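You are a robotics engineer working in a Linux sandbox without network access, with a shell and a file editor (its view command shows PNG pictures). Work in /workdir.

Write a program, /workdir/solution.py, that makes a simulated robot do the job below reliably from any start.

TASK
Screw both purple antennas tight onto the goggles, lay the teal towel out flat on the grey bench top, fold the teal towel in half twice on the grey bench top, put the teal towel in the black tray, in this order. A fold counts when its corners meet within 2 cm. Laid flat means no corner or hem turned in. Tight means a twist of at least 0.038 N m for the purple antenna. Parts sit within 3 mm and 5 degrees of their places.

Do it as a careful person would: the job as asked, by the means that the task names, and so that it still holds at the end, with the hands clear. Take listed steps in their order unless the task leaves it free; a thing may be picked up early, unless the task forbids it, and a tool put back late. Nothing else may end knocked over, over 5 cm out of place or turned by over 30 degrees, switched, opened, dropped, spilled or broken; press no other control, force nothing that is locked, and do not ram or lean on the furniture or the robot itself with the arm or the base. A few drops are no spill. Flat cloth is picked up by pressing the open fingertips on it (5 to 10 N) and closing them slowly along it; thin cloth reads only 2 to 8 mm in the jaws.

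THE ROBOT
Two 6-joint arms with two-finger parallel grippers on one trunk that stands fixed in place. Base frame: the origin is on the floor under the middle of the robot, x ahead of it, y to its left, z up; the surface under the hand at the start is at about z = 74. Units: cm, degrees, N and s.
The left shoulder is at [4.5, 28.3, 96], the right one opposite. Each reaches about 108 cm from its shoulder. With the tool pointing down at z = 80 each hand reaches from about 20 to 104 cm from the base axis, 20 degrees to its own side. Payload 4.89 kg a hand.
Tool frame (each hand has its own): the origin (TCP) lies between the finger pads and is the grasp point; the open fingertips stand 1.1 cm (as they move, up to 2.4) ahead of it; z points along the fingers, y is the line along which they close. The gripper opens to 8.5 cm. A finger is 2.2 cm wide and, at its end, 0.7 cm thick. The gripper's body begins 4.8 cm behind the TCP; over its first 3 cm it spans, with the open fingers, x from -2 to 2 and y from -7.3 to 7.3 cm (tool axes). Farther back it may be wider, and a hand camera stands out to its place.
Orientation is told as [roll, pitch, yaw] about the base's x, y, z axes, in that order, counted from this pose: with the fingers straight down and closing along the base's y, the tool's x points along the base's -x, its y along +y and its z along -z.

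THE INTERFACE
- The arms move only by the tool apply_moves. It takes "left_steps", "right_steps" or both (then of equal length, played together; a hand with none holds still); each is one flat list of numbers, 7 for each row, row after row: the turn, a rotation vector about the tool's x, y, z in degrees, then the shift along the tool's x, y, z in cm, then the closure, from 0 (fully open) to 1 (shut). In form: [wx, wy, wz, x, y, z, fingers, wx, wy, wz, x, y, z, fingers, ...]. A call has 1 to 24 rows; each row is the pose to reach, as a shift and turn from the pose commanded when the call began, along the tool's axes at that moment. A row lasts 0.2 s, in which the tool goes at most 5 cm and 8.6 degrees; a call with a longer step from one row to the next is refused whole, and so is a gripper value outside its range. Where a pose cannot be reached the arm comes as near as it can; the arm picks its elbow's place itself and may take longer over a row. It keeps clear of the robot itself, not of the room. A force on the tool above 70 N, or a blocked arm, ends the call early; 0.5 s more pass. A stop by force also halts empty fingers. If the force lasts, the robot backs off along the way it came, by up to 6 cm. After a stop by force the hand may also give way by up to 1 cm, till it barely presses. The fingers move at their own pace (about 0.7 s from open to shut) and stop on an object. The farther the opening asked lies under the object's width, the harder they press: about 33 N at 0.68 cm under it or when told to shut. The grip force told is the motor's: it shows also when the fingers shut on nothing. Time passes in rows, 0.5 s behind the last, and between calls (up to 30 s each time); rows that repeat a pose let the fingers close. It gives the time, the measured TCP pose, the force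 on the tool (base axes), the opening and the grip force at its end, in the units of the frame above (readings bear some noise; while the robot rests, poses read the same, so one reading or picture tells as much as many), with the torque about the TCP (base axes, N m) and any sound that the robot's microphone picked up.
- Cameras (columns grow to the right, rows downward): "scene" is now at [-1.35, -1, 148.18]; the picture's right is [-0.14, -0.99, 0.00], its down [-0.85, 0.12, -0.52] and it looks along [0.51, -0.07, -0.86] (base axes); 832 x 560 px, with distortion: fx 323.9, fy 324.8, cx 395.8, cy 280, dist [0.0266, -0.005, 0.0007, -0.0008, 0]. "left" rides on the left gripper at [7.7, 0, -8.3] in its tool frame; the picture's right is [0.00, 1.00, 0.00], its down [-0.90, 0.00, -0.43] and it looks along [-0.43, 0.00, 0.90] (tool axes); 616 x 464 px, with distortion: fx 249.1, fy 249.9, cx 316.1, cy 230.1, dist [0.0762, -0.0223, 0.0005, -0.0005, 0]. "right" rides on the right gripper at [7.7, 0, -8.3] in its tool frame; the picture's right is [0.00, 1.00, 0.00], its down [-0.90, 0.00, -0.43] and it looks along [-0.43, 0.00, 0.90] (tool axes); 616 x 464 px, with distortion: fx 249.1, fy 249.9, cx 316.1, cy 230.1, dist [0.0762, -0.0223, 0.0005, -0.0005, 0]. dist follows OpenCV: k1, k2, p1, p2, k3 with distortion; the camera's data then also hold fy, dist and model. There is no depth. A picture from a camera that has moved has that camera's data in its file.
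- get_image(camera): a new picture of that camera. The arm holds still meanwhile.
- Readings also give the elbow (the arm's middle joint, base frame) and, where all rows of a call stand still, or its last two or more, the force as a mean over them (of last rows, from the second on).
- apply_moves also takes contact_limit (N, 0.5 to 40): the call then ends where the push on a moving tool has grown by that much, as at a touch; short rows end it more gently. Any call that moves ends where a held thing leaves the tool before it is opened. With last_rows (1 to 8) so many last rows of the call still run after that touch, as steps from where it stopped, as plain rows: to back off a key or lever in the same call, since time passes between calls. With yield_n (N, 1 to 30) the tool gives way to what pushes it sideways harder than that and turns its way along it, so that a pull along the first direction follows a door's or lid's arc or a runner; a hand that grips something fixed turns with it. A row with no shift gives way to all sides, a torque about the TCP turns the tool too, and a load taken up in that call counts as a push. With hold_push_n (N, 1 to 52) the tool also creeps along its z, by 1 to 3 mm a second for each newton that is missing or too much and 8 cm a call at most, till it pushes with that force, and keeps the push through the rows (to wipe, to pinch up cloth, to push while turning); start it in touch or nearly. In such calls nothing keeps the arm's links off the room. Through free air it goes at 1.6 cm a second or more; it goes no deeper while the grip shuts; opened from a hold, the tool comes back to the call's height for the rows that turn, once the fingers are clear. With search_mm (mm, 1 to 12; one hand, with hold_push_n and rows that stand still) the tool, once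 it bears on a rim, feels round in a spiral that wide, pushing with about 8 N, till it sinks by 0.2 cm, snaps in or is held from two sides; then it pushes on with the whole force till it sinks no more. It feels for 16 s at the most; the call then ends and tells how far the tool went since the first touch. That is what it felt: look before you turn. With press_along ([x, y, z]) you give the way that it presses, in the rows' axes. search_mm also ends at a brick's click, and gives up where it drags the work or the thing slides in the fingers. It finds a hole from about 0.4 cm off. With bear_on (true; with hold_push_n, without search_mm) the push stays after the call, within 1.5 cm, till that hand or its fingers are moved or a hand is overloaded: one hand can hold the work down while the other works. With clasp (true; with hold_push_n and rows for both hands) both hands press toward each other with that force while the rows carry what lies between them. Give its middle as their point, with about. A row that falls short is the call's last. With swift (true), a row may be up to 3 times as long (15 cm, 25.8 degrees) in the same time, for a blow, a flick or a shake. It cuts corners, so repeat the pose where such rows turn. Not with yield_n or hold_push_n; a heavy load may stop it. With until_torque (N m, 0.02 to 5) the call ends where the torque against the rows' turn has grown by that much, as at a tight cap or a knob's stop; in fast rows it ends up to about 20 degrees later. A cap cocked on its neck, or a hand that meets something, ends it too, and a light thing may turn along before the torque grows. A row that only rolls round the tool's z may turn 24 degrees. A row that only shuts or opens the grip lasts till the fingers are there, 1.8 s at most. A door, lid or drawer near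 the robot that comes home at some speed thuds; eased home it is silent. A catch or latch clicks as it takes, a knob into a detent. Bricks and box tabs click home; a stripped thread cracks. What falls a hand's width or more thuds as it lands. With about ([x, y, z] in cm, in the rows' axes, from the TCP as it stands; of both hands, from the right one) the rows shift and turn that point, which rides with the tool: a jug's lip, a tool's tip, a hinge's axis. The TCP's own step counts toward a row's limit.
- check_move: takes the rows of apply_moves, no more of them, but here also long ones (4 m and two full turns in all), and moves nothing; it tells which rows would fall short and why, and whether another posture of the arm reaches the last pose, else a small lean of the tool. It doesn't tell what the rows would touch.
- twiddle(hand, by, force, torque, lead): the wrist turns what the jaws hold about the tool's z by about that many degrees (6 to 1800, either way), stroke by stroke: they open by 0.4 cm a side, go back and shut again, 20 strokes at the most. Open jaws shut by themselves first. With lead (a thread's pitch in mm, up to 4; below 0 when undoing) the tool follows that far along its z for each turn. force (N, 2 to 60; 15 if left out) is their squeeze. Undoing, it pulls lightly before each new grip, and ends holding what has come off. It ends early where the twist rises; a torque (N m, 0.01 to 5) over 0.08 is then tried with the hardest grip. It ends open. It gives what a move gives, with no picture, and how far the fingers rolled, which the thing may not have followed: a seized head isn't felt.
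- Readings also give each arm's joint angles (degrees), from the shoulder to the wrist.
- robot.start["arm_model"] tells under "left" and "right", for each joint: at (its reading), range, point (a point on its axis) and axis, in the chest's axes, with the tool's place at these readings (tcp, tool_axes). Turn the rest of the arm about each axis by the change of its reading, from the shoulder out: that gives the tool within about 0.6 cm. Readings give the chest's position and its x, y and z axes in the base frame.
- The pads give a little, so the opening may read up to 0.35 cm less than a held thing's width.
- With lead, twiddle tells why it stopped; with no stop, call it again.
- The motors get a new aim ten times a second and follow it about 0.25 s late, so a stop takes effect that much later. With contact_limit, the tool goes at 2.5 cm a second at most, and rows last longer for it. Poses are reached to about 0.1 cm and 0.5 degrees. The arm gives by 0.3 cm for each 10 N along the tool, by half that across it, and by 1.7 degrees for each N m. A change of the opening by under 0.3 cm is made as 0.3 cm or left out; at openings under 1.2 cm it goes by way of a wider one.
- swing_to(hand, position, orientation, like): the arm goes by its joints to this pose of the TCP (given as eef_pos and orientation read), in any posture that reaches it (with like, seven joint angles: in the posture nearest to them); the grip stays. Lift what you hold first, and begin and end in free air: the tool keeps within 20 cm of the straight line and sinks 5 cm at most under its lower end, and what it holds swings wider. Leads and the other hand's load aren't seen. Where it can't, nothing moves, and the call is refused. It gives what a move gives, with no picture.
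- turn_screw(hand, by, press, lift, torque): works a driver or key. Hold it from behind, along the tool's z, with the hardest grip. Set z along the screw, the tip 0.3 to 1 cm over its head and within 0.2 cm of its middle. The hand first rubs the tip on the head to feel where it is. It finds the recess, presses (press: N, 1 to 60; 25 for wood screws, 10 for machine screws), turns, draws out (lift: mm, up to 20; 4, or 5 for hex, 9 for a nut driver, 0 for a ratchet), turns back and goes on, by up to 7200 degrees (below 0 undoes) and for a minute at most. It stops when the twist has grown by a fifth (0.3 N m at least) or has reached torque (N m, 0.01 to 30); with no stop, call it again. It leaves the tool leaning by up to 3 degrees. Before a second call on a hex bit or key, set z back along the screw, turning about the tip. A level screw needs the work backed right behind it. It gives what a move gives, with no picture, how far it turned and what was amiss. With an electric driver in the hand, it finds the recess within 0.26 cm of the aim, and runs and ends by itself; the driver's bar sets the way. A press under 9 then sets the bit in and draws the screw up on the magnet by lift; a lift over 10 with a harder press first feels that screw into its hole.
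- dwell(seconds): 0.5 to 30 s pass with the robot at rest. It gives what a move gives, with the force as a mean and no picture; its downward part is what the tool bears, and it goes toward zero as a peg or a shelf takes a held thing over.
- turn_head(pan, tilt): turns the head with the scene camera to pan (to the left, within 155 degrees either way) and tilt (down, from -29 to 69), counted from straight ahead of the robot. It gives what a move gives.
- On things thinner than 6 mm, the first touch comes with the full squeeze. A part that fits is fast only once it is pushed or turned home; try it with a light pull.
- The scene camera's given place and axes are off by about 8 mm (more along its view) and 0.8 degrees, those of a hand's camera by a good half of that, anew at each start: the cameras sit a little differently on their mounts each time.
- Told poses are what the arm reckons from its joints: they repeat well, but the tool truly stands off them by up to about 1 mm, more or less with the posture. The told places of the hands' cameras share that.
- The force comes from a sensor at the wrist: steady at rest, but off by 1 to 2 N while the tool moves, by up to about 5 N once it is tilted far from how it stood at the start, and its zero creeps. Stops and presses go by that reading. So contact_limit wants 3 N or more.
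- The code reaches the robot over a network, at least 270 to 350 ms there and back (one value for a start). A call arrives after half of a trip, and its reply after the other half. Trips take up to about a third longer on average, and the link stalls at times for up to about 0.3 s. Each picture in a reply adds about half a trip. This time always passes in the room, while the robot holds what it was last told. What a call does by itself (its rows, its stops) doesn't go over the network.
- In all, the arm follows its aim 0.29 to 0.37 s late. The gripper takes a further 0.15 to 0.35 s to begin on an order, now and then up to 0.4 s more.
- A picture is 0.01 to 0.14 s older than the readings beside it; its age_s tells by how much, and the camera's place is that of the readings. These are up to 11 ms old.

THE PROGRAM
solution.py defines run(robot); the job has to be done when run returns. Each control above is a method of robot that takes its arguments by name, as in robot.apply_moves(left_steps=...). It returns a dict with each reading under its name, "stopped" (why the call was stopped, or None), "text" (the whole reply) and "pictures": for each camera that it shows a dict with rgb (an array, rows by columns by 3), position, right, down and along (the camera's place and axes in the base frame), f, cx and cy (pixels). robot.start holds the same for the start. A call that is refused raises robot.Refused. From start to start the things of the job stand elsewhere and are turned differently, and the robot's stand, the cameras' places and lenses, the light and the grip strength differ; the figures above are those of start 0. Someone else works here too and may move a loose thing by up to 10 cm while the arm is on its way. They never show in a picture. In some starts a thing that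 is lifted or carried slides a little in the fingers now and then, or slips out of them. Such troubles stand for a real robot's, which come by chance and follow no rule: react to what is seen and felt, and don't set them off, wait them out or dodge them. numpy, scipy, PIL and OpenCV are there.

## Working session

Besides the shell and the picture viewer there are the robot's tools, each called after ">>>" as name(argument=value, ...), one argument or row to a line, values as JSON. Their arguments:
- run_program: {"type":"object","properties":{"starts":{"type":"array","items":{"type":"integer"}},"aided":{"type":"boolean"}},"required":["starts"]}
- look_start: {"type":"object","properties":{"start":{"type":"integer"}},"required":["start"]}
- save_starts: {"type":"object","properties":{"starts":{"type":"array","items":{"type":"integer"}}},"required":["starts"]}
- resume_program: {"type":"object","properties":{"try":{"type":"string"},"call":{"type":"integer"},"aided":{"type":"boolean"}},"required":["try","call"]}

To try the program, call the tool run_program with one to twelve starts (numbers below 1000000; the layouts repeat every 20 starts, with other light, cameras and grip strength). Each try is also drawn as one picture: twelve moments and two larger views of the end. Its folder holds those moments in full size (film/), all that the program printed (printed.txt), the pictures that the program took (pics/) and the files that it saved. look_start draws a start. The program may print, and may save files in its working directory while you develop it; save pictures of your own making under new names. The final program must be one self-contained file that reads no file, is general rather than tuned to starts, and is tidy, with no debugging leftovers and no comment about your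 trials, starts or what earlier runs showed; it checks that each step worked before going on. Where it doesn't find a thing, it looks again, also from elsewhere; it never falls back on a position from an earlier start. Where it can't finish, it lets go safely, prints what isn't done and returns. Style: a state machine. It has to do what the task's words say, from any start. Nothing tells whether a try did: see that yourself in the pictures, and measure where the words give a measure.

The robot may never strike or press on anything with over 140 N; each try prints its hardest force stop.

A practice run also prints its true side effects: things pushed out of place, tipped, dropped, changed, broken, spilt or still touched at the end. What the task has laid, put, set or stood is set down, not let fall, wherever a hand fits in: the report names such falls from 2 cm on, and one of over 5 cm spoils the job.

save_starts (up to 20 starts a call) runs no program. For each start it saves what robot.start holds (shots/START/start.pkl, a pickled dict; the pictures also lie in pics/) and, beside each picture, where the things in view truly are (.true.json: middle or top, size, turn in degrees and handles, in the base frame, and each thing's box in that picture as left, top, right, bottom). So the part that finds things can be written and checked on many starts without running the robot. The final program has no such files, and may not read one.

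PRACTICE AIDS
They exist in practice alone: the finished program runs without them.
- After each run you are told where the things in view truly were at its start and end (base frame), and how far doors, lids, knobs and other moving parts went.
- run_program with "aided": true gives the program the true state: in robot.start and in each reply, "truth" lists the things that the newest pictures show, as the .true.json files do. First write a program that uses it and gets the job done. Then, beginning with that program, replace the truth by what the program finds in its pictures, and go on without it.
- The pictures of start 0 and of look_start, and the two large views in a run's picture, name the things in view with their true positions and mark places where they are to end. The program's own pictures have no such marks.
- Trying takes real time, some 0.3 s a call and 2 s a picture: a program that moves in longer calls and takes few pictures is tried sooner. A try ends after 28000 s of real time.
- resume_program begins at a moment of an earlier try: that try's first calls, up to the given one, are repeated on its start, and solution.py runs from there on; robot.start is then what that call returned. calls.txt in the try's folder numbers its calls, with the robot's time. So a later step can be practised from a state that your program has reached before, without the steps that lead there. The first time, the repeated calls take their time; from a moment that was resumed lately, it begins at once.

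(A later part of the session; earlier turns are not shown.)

```bash
cd /workdir && ls && cat src/a_head.py src/b_view.py
```

```text
__pycache__
dev
pics
runs
shots
solution.py
src
start0
v
"""Screw two antennas onto video goggles, then spread, fold and stow a towel.

Lengths are in cm, angles in degrees, forces in N; places are in the base frame.
"""
import cv2
import numpy as np
from scipy import ndimage, optimize
from scipy.spatial.transform import Rotation

LEFT, RIGHT = "left", "right"
HANDS = (LEFT, RIGHT)
SIDE = {LEFT: 1.0, RIGHT: -1.0}
UP = np.array([0.0, 0.0, 1.0])
FINGERS_DOWN = np.diag([-1.0, 1.0, -1.0])

# The gripper.
JAW_MAX = 8.5
PAD_HALF_WIDTH = 1.1
TIP_OPEN, TIP_SHUT = 1.1, 2.4
WRIST_OFFSET = 13.4


class Setback(Exception):
    """A step did not work; the state machine decides how to go on."""


# ---------------------------------------------------------------- geometry

def wrap(angle, period=360.0):
    return (angle + period / 2) % period - period / 2


def norm(v):
    return float(np.linalg.norm(v))


def unit(v):
    return np.asarray(v, float) / max(norm(v), 1e-9)


def azimuth(v):
    return float(np.degrees(np.arctan2(v[1], v[0])))


def heading(angle):
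    return np.array([np.cos(np.radians(angle)), np.sin(np.radians(angle))])


def at(xy, z):
    return np.array([xy[0], xy[1], z], float)


def turn(axis, angle):
    return Rotation.from_rotvec(unit(axis) * angle, degrees=True).as_matrix()


def attitude(yaw=0.0, tilt=0.0, toward=0.0):
    """Tool axes: turned by yaw, the fingers tilted from straight down toward an azimuth."""
    return turn(at(heading(toward - 90.0), 0.0), tilt) @ turn(UP, yaw) @ FINGERS_DOWN


def split_attitude(axes):
    """The yaw and the tilt (a level rotation vector) that make up these tool axes."""
    axis = np.cross(UP, -axes[:, 2])
    tilt = unit(axis) * np.degrees(np.arctan2(norm(axis), -axes[2, 2]))
    level = Rotation.from_rotvec(-tilt, degrees=True).as_matrix() @ axes @ FINGERS_DOWN
    return azimuth(level[:, 0]), tilt


def tip_length(opening):
    """How far the fingertips stand ahead of the TCP."""
    return TIP_SHUT - (TIP_SHUT - TIP_OPEN) * (opening / JAW_MAX) ** 2.2


# ---------------------------------------------------------------- pictures

# Each paint as a direction in the plane of (log R/G, log B/G), with the spread
# of that direction and the least strength that counts.
PAINTS = {
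    "teal": (181.0, 13.0, 0.30),
    "purple": (61.0, 20.0, 0.40),
    "gold": (-77.0, 10.0, 0.38),
    "wood": (-57.0, 11.0, 0.24),
    "orange": (-40.0, 14.0, 0.50),
}


class View:
    """A picture with its camera; mount corrects the camera's told pose."""

    def __init__(self, picture, mount=None):
        self.rgb = picture["rgb"]
        self.lens = np.array([[picture["f"], 0, picture["cx"]],
                              [0, picture.get("fy", picture["f"]), picture["cy"]], [0, 0, 1.0]])
        self.dist = np.array(picture.get("dist", np.zeros(5)), float)
        told = np.column_stack([picture["right"], picture["down"], picture["along"]])
        self.axes = Rotation.from_matrix(told).as_matrix()
        self.position = np.array(picture["position"], float)
        if mount is not None:
            self.position = self.position + self.axes @ mount[:3]
            self.axes = self.axes @ Rotation.from_rotvec(mount[3:], degrees=True).as_matrix()
        smooth = cv2.GaussianBlur(self.rgb.astype(np.float32), (0, 0), 0.8) + 6.0
        self.light = smooth.mean(axis=2)
        self.chroma = np.log(smooth[..., [0, 2]] / smooth[..., 1:2])
        grey = (np.linalg.norm(self.chroma, axis=2) < 0.25) & (self.light > 55) & (self.light < 235)
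        self.grey = 120.0
        if grey.sum() > 2000:
            self.chroma -= np.median(self.chroma[grey], axis=0)
            self.grey = float(np.median(self.light[grey]))

    def pixels(self, in_camera):
        """Pixels of points given in the camera's own axes."""
        depth = np.maximum(in_camera[..., 2], 1e-3)
        x, y = in_camera[..., 0] / depth, in_camera[..., 1] / depth
        k1, k2, p1, p2, k3 = self.dist
        r2 = np.minimum(x * x + y * y, 3.5)
        gain = 1 + r2 * (k1 + r2 * (k2 + r2 * k3))
        u = x * gain + 2 * p1 * x * y + p2 * (r2 + 2 * x * x)
        v = y * gain + 2 * p2 * x * y + p1 * (r2 + 2 * y * y)
        return np.stack([u, v], axis=-1) * np.diag(self.lens)[:2] + self.lens[:2, 2]

    def project(self, points):
        return self.pixels((np.asarray(points, float) - self.position) @ self.axes)

    def rays(self, pixels):
        flat = cv2.undistortPoints(np.array(pixels, float).reshape(-1, 1, 2), self.lens, self.dist)
        return np.column_stack([flat.reshape(-1, 2), np.ones(len(flat))]) @ self.axes.T

    def on_plane(self, pixels, z):
        """The places (x, y) at height z that these pixels show."""
        rays = self.rays(pixels)
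        reach = (z - self.position[2]) / np.minimum(rays[:, 2:], -1e-3)
        return (self.position + rays * reach)[:, :2]

    def paint(self, name):
        direction, spread, least = PAINTS[name]
        a, b = self.chroma[..., 0], self.chroma[..., 1]
        off = np.abs(wrap(np.degrees(np.arctan2(b, a)) - direction))
        return (off < spread) & (np.hypot(a, b) > least) & (self.light > 0.2 * self.grey)

    def blobs(self, name, least):
        """The pixels (column, row) of each patch of a paint, the largest first."""
        mask = cv2.morphologyEx(self.paint(name).astype(np.uint8), cv2.MORPH_CLOSE, np.ones((3, 3), np.uint8))
        labels, count = ndimage.label(ndimage.binary_fill_holes(mask))
        sizes = np.bincount(labels.ravel())
        order = sorted((k for k in range(1, count + 1) if sizes[k] >= least), key=lambda k: -sizes[k])
        return [np.argwhere(labels == k)[:, ::-1].astype(float) for k in order]


def sample(image, pixels):
    """Values of an image between its pixels."""
    return ndimage.map_coordinates(image, [pixels[..., 1], pixels[..., 0]], order=1, mode="nearest")


def pad_outline(opening):
    """Points on the rims of the two open pads, with the way out of the pad, in the tool frame."""
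    points, outward = [], []
    for y in (-opening / 2, opening / 2):
        for x in np.linspace(-0.75, 0.75, 10):
            points.append((x, y, TIP_OPEN))
            outward.append((0, 0, 1))
        for z in np.linspace(TIP_OPEN - 3.3, TIP_OPEN - 0.5, 10):
            points += [(-PAD_HALF_WIDTH, y, z), (PAD_HALF_WIDTH, y, z)]
            outward += [(-1, 0, 0), (1, 0, 0)]
    return np.array(points, float), np.array(outward, float)


def fit_mount(view, tcp, axes, opening):
    """The hand camera's mounting error (shift, turn) from where it sees the pads; also the fit's contrast."""
    points, outward = pad_outline(opening)
    rim = (points @ axes.T + tcp - view.position) @ view.axes
    beyond = rim + 0.01 * outward @ axes.T @ view.axes
    along = view.pixels(rim + 0.01 * np.cross(outward, (0, 1, 0)) @ axes.T @ view.axes) - view.pixels(rim)
    normal = np.stack([-along[:, 1], along[:, 0]], axis=1) / np.linalg.norm(along, axis=1, keepdims=True)
    normal *= np.sign(np.sum(normal * (view.pixels(beyond) - view.pixels(rim)), axis=1))[:, None]

    def contrast(pixels, image, step):
        inside, outside = sample(image, pixels - step * normal), sample(image, pixels + step * normal)
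        return (outside - inside) / (outside + inside)

    steps = np.arange(-1.5, 1.51, 0.1)
    shifts = np.stack(np.meshgrid(steps[3:-3], steps[3:-3], steps, indexing="ij"), axis=-1).reshape(-1, 3)
    scores = np.minimum(contrast(view.pixels(rim - shifts[:, None]), view.light, 2.5), 0.3).mean(axis=1)
    mount = np.concatenate([shifts[np.argmax(scores)], np.zeros(3)])

    def seen(m):
        return view.pixels((rim - m[:3]) @ Rotation.from_rotvec(m[3:], degrees=True).as_matrix())

    offsets = np.arange(-4.0, 4.01, 0.1)
    for _ in range(2):
        probes = seen(mount) + offsets[:, None, None] * normal
        slope = sample(view.light, probes + normal) - sample(view.light, probes - normal)
        edges = probes[np.argmax(slope, axis=0), np.arange(len(rim))]
        mount = optimize.least_squares(
            lambda m: np.concatenate([np.sum((seen(m) - edges) * normal, axis=1) / 0.3, m[3:] / (0.15, 0.15, 0.5)]),
            mount, loss="soft_l1").x
    misfit = np.abs(np.sum((seen(mount) - edges) * normal, axis=1))
    return mount, float(np.mean(misfit < 0.8))
```

```bash
cd /workdir && cat src/c_arms.py src/d_cloth.py dev/util.py dev/build.sh dev/mont.py
```

```text
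# ---------------------------------------------------------------- the arms

class Pose:
    """A place and attitude of a TCP, with the jaws' opening."""

    def __init__(self, position, axes, opening):
        self.position, self.axes, self.opening = np.array(position, float), axes, float(opening)

    def but(self, position=None, axes=None, opening=None, shift=(0, 0, 0)):
        return Pose((self.position if position is None else np.array(position, float)) + shift,
                    self.axes if axes is None else axes, self.opening if opening is None else opening)


class Arms:
    """Moves the two hands between poses of the base frame and takes their pictures."""

    def __init__(self, robot):
        self.robot = robot
        self.reading = robot.dwell(seconds=0.5)
        self.aim = {hand: self.measured(hand) for hand in HANDS}
        self.mount = {}
        self.root = {hand: np.array(robot.start["arm_model"][hand]["point"][0][:2]) for hand in HANDS}

    def measured(self, hand, opening=None):
        axes = Rotation.from_euler("xyz", self.reading[hand + "_orientation"], degrees=True).as_matrix()
        return Pose(self.reading[hand + "_eef_pos"], axes @ FINGERS_DOWN,
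                    min(self.width(hand), JAW_MAX) if opening is None else opening)

    def width(self, hand):
        return self.reading[hand + "_gripper_width"]

    def force(self, hand):
        return np.array(self.reading[hand + "_ft_force"], float)

    def facing(self, hand, position):
        """The yaw at which the wrist stands in the middle of its range."""
        out = position[:2] - self.root[hand]
        return azimuth(out) + SIDE[hand] * np.degrees(np.arcsin(min(1.0, WRIST_OFFSET / norm(out))))

    def wrist_turn(self, hand, position, yaw):
        return wrap(yaw - self.facing(hand, position))

    def path(self, hand, goals, step=4.5, least=1):
        """Rows that lead from the present aim through these poses, the wrist staying within its range."""
        rows, start = [], self.aim[hand]
        for goal in goals if isinstance(goals, list) else [goals]:
            ends = []
            for pose in (start, goal):
                yaw, tilt = split_attitude(pose.axes)
                yaw = self.facing(hand, pose.position) + self.wrist_turn(hand, pose.position, yaw)
                ends.append(np.concatenate([pose.position, tilt[:2], [yaw, pose.opening]]))
            change = ends[1] - ends[0]
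            only_roll = norm(change[:3]) < 1e-6 and norm(change[3:5]) < 1e-6
            count = max(least, int(np.ceil(max(norm(change[:3]) / step, norm(change[3:6]) / (22 if only_roll else 7.6)))))
            for k in range(1, count + 1):
                q = ends[0] + change * k / count
                lean = Rotation.from_rotvec([q[3], q[4], 0], degrees=True).as_matrix()
                rows.append(Pose(q[:3], lean @ attitude(q[5]), goal.opening if least == 1 else q[6]))
            start = goal
        return rows

    def numbers(self, hand, rows):
        base, flat = self.aim[hand], []
        for row in rows:
            flat += [*Rotation.from_matrix(base.axes.T @ row.axes).as_rotvec(degrees=True),
                     *(base.axes.T @ (row.position - base.position)), np.clip(1 - row.opening / JAW_MAX, 0, 1)]
        return [float(value) for value in flat]

    def note(self, reply, hands=()):
        """Take in a reply; the named hands are aimed anew at where they stand."""
        self.reading = reply
        for hand in hands:
            self.aim[hand] = self.measured(hand, self.aim[hand].opening)
        return reply

    def play(self, paths, **options):
        """Play the hands' rows together; returns why they were stopped, or None."""
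        length = max(len(rows) for rows in paths.values())
        size = int(np.ceil(length / np.ceil(length / 24)))
        for first in range(0, length, size):
            part = {hand: [rows[min(k, len(rows) - 1)] for k in range(first, min(length, first + size))]
                    for hand, rows in paths.items()}
            steps = {hand + "_steps": self.numbers(hand, rows) for hand, rows in part.items()}
            reply = self.robot.apply_moves(**steps, **options)
            self.aim.update({hand: rows[-1] for hand, rows in part.items()})
            self.note(reply, part if reply["stopped"] or "hold_push_n" in options else ())
            if reply["stopped"]:
                return reply["stopped"]
        return None

    def miss(self, hand, pose):
        """How far the hand stands from a pose: cm, degrees."""
        now = self.measured(hand)
        return norm(now.position - pose.position), np.degrees(Rotation.from_matrix(now.axes.T @ pose.axes).magnitude())

    def move(self, goals, step=4.5, **options):
        """Move through free air; goals maps each hand to a pose or a list of poses."""
        stopped = self.play({hand: self.path(hand, goal, step) for hand, goal in goals.items()}, **options)
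        if stopped:
            raise Setback("a move was stopped: " + stopped)
        for hand in goals:
            distance, angle = self.miss(hand, self.aim[hand])
            if distance > 0.45 or angle > 1.5:
                self.note(self.robot.dwell(seconds=0.5), [hand])

    def settle(self, goals):
        """Stand at these poses exactly, whatever the last touch left in the arms' aim."""
        for _ in range(3):
            off = [hand for hand, pose in goals.items() if np.any(np.array(self.miss(hand, pose)) > (0.12, 0.6))]
            if not off:
                return
            self.note(self.robot.dwell(seconds=0.5), off)
            self.move({hand: goals[hand] for hand in off})
        if any(np.any(np.array(self.miss(hand, pose)) > (0.8, 3.0)) for hand, pose in goals.items()):
            raise Setback("a hand cannot reach its pose")

    def jaws(self, openings, rows=1):
        self.play({hand: self.path(hand, self.aim[hand].but(opening=width), least=rows)
                   for hand, width in openings.items()})

    def view(self, camera):
        return View(self.robot.get_image(camera=camera)["pictures"][camera], self.mount.get(camera))


# ---------------------------------------------------------------- seeing the towel

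def outline(view, z, spacing=0.1):
    """The towel's outline at height z, anticlockwise and evenly spaced; None if it is not in view."""
    mask = cv2.morphologyEx(view.paint("teal").astype(np.uint8), cv2.MORPH_CLOSE, np.ones((3, 3), np.uint8))
    mask = cv2.morphologyEx(mask, cv2.MORPH_OPEN, np.ones((2, 2), np.uint8))
    fine = cv2.resize(cv2.GaussianBlur(mask * 255, (0, 0), 0.7), None, fx=3, fy=3, interpolation=cv2.INTER_LINEAR)
    contours = cv2.findContours((fine > 127).astype(np.uint8), cv2.RETR_EXTERNAL, cv2.CHAIN_APPROX_NONE)[0]
    contours = [c for c in contours if cv2.contourArea(c) > 2000]
    if not contours:
        return None
    ring = view.on_plane((max(contours, key=cv2.contourArea)[:, 0] - 1.0) / 3, z)
    if cv2.contourArea(ring.astype(np.float32), oriented=True) < 0:
        ring = ring[::-1]
    ring = ndimage.gaussian_filter1d(ring, 2.0, axis=0, mode="wrap")
    arc = np.concatenate([[0], np.cumsum(np.minimum(np.linalg.norm(np.diff(ring, axis=0), axis=1), 2.0))])
    even = np.arange(0, arc[-1], spacing)
    return np.column_stack([np.interp(even, arc, ring[:, 0]), np.interp(even, arc, ring[:, 1])])


class Corner:
    """A tip of the outline, with the directions of the two edges that leave it."""

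    def __init__(self, tip, ahead, behind):
        self.tip, self.edges = tip, (ahead, behind)
        self.angle = (azimuth(behind) - azimuth(ahead)) % 360
        self.inward = heading(azimuth(ahead) + self.angle / 2)


def corner_at(ring, index, span=25):
    """The corner made by straight lines through the outline on either side of a point."""
    lines = []
    for way in (1, -1):
        points = ring[(index + way * np.arange(5, span)) % len(ring)]
        middle = points.mean(axis=0)
        direction = np.linalg.svd(points - middle, full_matrices=False)[2][0]
        lines.append((middle, direction * np.sign(direction @ (middle - ring[index]))))
    (p, u), (q, v) = lines
    tip = p + u * np.linalg.lstsq(np.column_stack([u, -v]), q - p, rcond=None)[0][0]
    return Corner(tip if norm(tip - ring[index]) < 0.5 else ring[index], u, v)


def corners_of(ring, chord=15, widest=140.0):
    """The outline's outward corners."""
    ahead, behind = np.roll(ring, -chord, axis=0) - ring, np.roll(ring, chord, axis=0) - ring
    angle = np.degrees(np.arctan2(behind[:, 1], behind[:, 0]) - np.arctan2(ahead[:, 1], ahead[:, 0])) % 360
    peaks = np.flatnonzero((angle == ndimage.minimum_filter1d(angle, 2 * chord + 1, mode="wrap")) & (angle < widest))
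    return [corner_at(ring, k) for k in peaks]


# ---- dev helpers
import pickle, os
def things(r, name):
    return [o for o in r.get("truth", []) if o["name"] == name]
def log(*a):
    with open("log.txt", "a") as f: print(*a, file=f)
def brief(A, h):
    r = A.reading
    return "t %.1f %s %s F %s w %.2f gf %.1f %s" % (r["t"], r[h + "_eef_pos"], r[h + "_orientation"], r[h + "_ft_force"], r[h + "_gripper_width"], r[h + "_grasp_force"], (r["stopped"] or "")[:150])
def tw(A):
    t = things(A.reading, "teal towel")
    return (t[0]["own_corners"], t[0]["lies_open"], t[0]["top_z"]) if t else None
def calib(A, h):
    A.note(A.robot.dwell(seconds=0.5)); p = A.measured(h)
    A.mount[h], q = fit_mount(A.view(h), p.position, p.axes, A.width(h)); log("mount", h, A.mount[h].round(2), q)
def pinch(A, spots, w=3.5, push=7, rows=8):
    A.move({h: Pose(at(p, 82), attitude(y), w) for h, (p, y) in spots.items()})
    A.move({h: A.aim[h].but(at(p, 74 + tip_length(w) + 0.9)) for h, (p, y) in spots.items()}, step=2.5)
    A.play({h: [A.aim[h]] * 5 for h in spots}, hold_push_n=push)
    for h in spots: log("  pressed", brief(A, h))
    A.play({h: A.path(h, A.aim[h].but(opening=0), least=rows) for h in spots}, hold_push_n=push)
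    for h in spots: log("  closed", brief(A, h))
def easy_yaw(A, h, p, yaw):
    return yaw if abs(A.wrist_turn(h, at(p, 0), yaw)) < 140 else wrap(yaw + 180)
#!/bin/bash
# build.sh experiment.py : library + dev helpers + experiment
cd /workdir; cat src/[a-y]_*.py dev/util.py dev/$1 > solution.py; python3 -m py_compile solution.py; date
import cv2,glob,numpy as np,sys,os
# usage: mont.py out cols scale files...
out,cols,sc=sys.argv[1],int(sys.argv[2]),float(sys.argv[3])
ims=[]
for f in sys.argv[4:]:
    im=cv2.imread(f); im=cv2.resize(im,(int(616*sc),int(464*sc)),interpolation=cv2.INTER_AREA)
    cv2.putText(im,os.path.basename(f)[:-4],(3,14),0,0.5,(0,255,255),1); ims.append(im)
while len(ims)%cols: ims.append(ims[0]*0)
cv2.imwrite(out,np.vstack([np.hstack(ims[i:i+cols]) for i in range(0,len(ims),cols)]))
```

```bash
cd /workdir && cat dev/e7.py; echo ------; cat dev/e6.py; ls runs | head -80; nproc; free -g
```

```text
def run(robot):
    A = Arms(robot); L, R = HANDS
    s0 = robot.start
    t = things(s0, "teal towel")[0]; b = things(s0, "grey bench top")[0]["top"]; go = np.array(things(s0, "video goggles")[0]["centre"]); ho = np.array(things(s0, "antenna holder")[0]["centre"])
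    calib(A, L); calib(A, R)
    mid = go * 0.6 + ho * 0.4
    A.move({L: Pose([50, 35, 105], attitude(), 8.5)})
    for yaw, tilt, tow, z, dx in ((0, 0, 0, 95, 0), (-90, 0, 0, 88, 3), (-90, 25, 0, 90, -5), (0, 25, 90, 88, 0), (90, 0, 0, 90, 3), (90, 20, -90, 97, 0)):
        A.move({R: Pose(at(mid[:2] + [dx, 0] + 5 * heading(yaw), z), attitude(yaw, tilt, tow), 8.5)}); A.note(robot.dwell(seconds=0.5)); A.view(R); log("BA", brief(A, R))
    A.move({R: Pose([45, -38, 100], attitude(), 8.5)})
    c = np.array(t["centre"]); C = np.array(t["own_corners"])
    k = np.argmax(np.linalg.norm(C[:, :2] - c[:2], axis=1))
    d = unit((c - C[k])[:2]); p = C[k][:2] + 2.3 * d
    pinch(A, {L: (p, easy_yaw(A, L, p, azimuth(d)))})
    x0 = b[0] - 12; y0 = b[1] - 20
    a = A.aim[L]
    A.play({L: A.path(L, [a.but(at(p + [0, 4], 100)), a.but([x0, y0, 131]), a.but([x0, y0 + 8, 124]), a.but([x0, y0 + 40, 100]), a.but([x0, y0 + 62, 79])], 3.5)}); log(brief(A, L), tw(A))
    A.jaws({L: 5}); A.move({L: A.aim[L].but(shift=[0, 0, 14])})
    k = (k + 2) % 4
    variants = [(0.3, 0, 3.5, 0), (0.9, 0, 3.5, 0), (3.0, 0, 3.5, 0), (4.0, 0, 5, 0), (1.0, 0, 4, 90), (2.0, 0, 6, 90), (1.7, 0.8, 5.5, 45), (1.5, 0, 6, 0)]
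    first = int(abs(go[0] * 10 + go[1] * 10)) % 8
    for n in range(6):
        vi = (first + 3 * n) % 8; s, side, w, phi = variants[vi]
        q = np.array(tw(A)[0][k])
        A.move({L: Pose(at(q[:2] + [0, 3], 84), attitude(60), 8.5)})
        ring = outline(A.view(L), 74.3)
        cs = sorted(corners_of(ring), key=lambda c: norm(c.tip - q[:2])); cn = cs[0]
        log("seen", cn.tip.round(2), q, "angle %.0f inward %.0f" % (cn.angle, azimuth(cn.inward)))
        if norm(cn.tip - q[:2]) > 1.5: cn = Corner(q[:2], heading(45), heading(135))
        n_ = heading(azimuth(cn.inward) + 90)
        p = cn.tip + s * cn.inward + side * n_
        yaw = azimuth(cn.inward) - phi
        t0 = A.reading["t"]
        pinch(A, {L: (p, easy_yaw(A, L, p, yaw))}, w); w0 = A.width(L); A.view(L)
        a = A.aim[L]; st = A.play({L: A.path(L, a.but(shift=[0, 3, 8]), 2)})
        q2 = np.array(tw(A)[0][k]); m = A.measured(L)
        log("TRIAL", vi, variants[vi], "z0 %.1f ang %.0f w %.2f -> %.2f gf %.0f" % (q[2], cn.angle, w0, A.width(L), A.reading["left_grasp_force"]), "in hand", (m.axes.T @ (q2 - m.position)).round(1), "dt %.1f" % (A.reading["t"] - t0), st)
        A.view(L)
        A.play({L: A.path(L, [a.but(shift=[0, -1.0, 0.5])], 2)}); A.jaws({L: 4.0}, 4); A.move({L: A.aim[L].but(shift=[0, 0, 6])}); log("after", tw(A)[0][k])
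------
def run(robot):
    g = Rig(robot); L, Rr = "left", "right"
    t = things(robot.start, "teal towel")[0]; b = things(robot.start, "grey bench top")[0]["top"]
    c = np.array(t["centre"]); C = np.array(t["own_corners"])
    k = np.argmax(np.linalg.norm(C[:, :2] - c[:2], axis=1))
    d = (c - C[k])[:2]; d /= np.linalg.norm(d)
    p = C[k][:2] + 2.0 * d
    yaw = np.degrees(np.arctan2(d[1], d[0])); fin = -90
    if abs(yaw) > 140: yaw = wrap(yaw + 180); fin = 90
    g.move(Rr, [45, -35, 100], rot())
    pinch(g, {L: (p, yaw)})
    x0 = b[0] - 12; y0 = b[1] - 20
    g.move(L, [p[0], p[1] + 4, 100], step=4)
    r = g.move(L, [x0, y0, 131], rot(0, 0, fin), step=4); print(brief(r, L)[:120], tw(r))
    g.last = robot.dwell(seconds=1); g.image("scene"); print(tw(g.last))
    r = g.play({L: via(g, L, [[x0, y0 + 8, 124], [x0, y0 + 40, 102]])}); print(brief(r, L)[:120], tw(r)); g.image("scene")
    C = np.array(tw(r)[0]); q = C[(k + 2) % 4]
    g.move(Rr, [q[0], q[1] - 2, 90], rot(0, 0, 90)); g.image(Rr)
    pinch(g, {Rr: (q[:2] + [0, 2.0], 90)}); g.image(Rr)
    ym = y0 + 22
    r = both(g, {L: ([x0 - 6, ym + 21, 104], None), Rr: ([x0 - 6, ym - 21, 104], None)}); print(tw(r)); g.image("scene")
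    for s in (22, 23, 23.5, 24, 24.5, 25):
        r = both(g, {L: ([x0 - 6, ym + s, 104], None), Rr: ([x0 - 6, ym - s, 104], None)})
        print(s, r["left_ft_force"], r["right_ft_force"], r["left_gripper_width"], r["right_gripper_width"], tw(r))
        if r["right_ft_force"][1] - r["left_ft_force"][1] > 8: break
    g.image("scene")
    s -= 0.7
    r = both(g, {L: ([x0 + 18, ym + s, 101], None), Rr: ([x0 + 18, ym - s, 101], None)}); print(brief(r, Rr)[:120], tw(r))
    r = g.play({h: via(g, h, [[x0 + 14, ym + e * s, 95], [x0 - 6, ym + e * s, 80], [x0 - 12, ym + e * s, 77.3]], 2.5) for h, e in ((L, 1), (Rr, -1))}); print(tw(r))
    g.play({h: g.line(h, g=0.5) for h in (L, Rr)})
    r = both(g, {L: ([x0 - 12, ym + s, 90], None), Rr: ([x0 - 12, ym - s, 90], None)})
    g.grip[L] = 0
    r = both(g, {L: ([x0 + 5, ym, 108], rot(0, 15, 0)), Rr: ([45, -35, 100], rot())}); print(tw(r)); g.image(L); g.image("scene")
002_start0
003_start0
004_start0
005_start0
006_start0
006_start1
006_start2
006_start3
007_start0
007_start1
007_start2
007_start3
007_start4
007_start5
007_start6
007_start7
008_start0
008_start1
008_start10
008_start11
008_start2
008_start3
008_start4
008_start5
008_start6
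008_start7
008_start8
008_start9
2
               total        used        free      shared  buff/cache   available
Mem:               3           0           3           0           0           3
Swap:              0           0           0
```

```bash
cd /workdir && ls runs/007_start0/pics runs/008_start0/pics | head -60; python3 dev/mont.py v/a.png 4 0.62 $(for s in 0 1 2 3 4 5 6 7; do ls runs/007_start$s/pics/*scene.png | tail -1; done); grep -h "after\|TRIAL" runs/008_start0/log.txt | head -14; cat shots/0/pics/000_scene.true.json | head -c 3000
```

```text
runs/007_start0/pics:
000_left.json
000_left.png
000_right.json
000_right.png
000_scene.json
000_scene.png
012_scene.json
012_scene.png
014_scene.json
014_scene.png
016_right.json
016_right.png
023_right.json
023_right.png
025_scene.json
025_scene.png
033_scene.json
033_scene.png
041_left.json
041_left.png
042_scene.json
042_scene.png

runs/008_start0/pics:
000_left.json
000_left.png
000_right.json
000_right.png
000_scene.json
000_scene.png
003_left.json
003_left.png
005_right.json
005_right.png
010_right.json
010_right.png
014_right.json
014_right.png
017_right.json
017_right.png
022_right.json
022_right.png
026_right.json
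026_right.png
029_right.json
029_right.png
045_left.json
045_left.png
051_left.json
051_left.png
054_left.json
054_left.png
060_left.json
060_left.png
067_left.json
067_left.png
069_left.json
069_left.png
075_left.json
TRIAL 4 (1.0, 0, 4, 90) z0 74.3 ang 87 w 0.00 -> 0.00 gf 26 in hand [ 0.7 -3.2  6.6] dt 10.9 stopped in row 3 (left hand): the held thing left the tool; the commanded pose is now the measured one
after [44.2, 19.1, 74.3]
TRIAL 7 (1.5, 0, 6, 0) z0 74.3 ang 96 w 0.43 -> 0.43 gf 33 in hand [ 1.6 -0.1  0.4] dt 13.7 None
after [44.5, 18.5, 76.0]
TRIAL 2 (3.0, 0, 3.5, 0) z0 76.0 ang 67 w 0.53 -> 0.48 gf 33 in hand [3.5 0.3 1.7] dt 12.7 None
after [44.1, 17.7, 75.1]
TRIAL 5 (2.0, 0, 6, 90) z0 75.1 ang 75 w 0.36 -> 0.36 gf 33 in hand [ 0.2 -0.1  1.8] dt 13.4 None
after [43.8, 15.4, 74.3]
TRIAL 0 (0.3, 0, 3.5, 0) z0 74.3 ang 95 w 0.40 -> 0.40 gf 33 in hand [ 0.8 -0.   1.4] dt 11.9 None
after [43.8, 14.6, 74.9]
TRIAL 3 (4.0, 0, 5, 0) z0 74.9 ang 84 w 0.68 -> 0.68 gf 5 in hand [4.  0.9 0.3] dt 16.3 None
after [43.5, 14.0, 76.2]
{"time_s": 0.0, "things": [{"name": "video goggles", "centre": [31.5, -10.3, 76.6], "size": [17.2, 11.9, 5.2], "yaw": 123.0, "tilt": 0, "foot_top_z": [74.0, 79.2], "box": [383, 283, 451, 349]}, {"name": "purple antenna", "centre": [56.8, -22.8, 74.8], "size": [1.7, 1.6, 4.6], "yaw": 45.0, "tilt": 87, "foot_top_z": [73.9, 75.7], "box": [440, 226, 452, 240]}, {"name": "purple antenna", "centre": [51.7, -28.4, 74.8], "size": [1.7, 1.6, 4.6], "yaw": 152.0, "tilt": 87, "foot_top_z": [73.9, 75.7], "box": [461, 240, 478, 250]}, {"name": "teal towel", "centre": [47.5, 4.2, 76.1], "corners": [[38.9, -5.5, 74.7], [56.9, -2.2, 74.3], [64.9, 5.4, 74.3], [40.1, 15.3, 75.2]], "top_z": 81.2, "own_corners": [[45.8, 6.1, 74.3], [38.9, -5.5, 74.7], [64.9, 5.4,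 74.3], [40.1, 15.3, 75.2]], "lies_open": 0.32, "box": [309, 222, 398, 301]}, {"name": "grey bench top", "top": [54.9, 26.0, 74.0], "size": [164.4, 68.4], "yaw": -90.0}, {"name": "black tray", "top": [38.9, -41.8, 74.4], "size": [21.0, 28.0], "yaw": -90.0}, {"name": "antenna holder", "centre": [48.9, -19.0, 74.9], "size": [11.0, 4.0, 1.8], "yaw": -90.0, "tilt": 0, "foot_top_z": [74.0, 75.8], "box": [418, 248, 460, 266]}, {"name": "black tray", "centre": [38.9, -41.8, 75.7], "size": [22.0, 29.0, 3.5], "yaw": -90.0, "tilt": 0, "foot_top_z": [74.0, 77.5], "box": [477, 226, 599, 335]}]}
```

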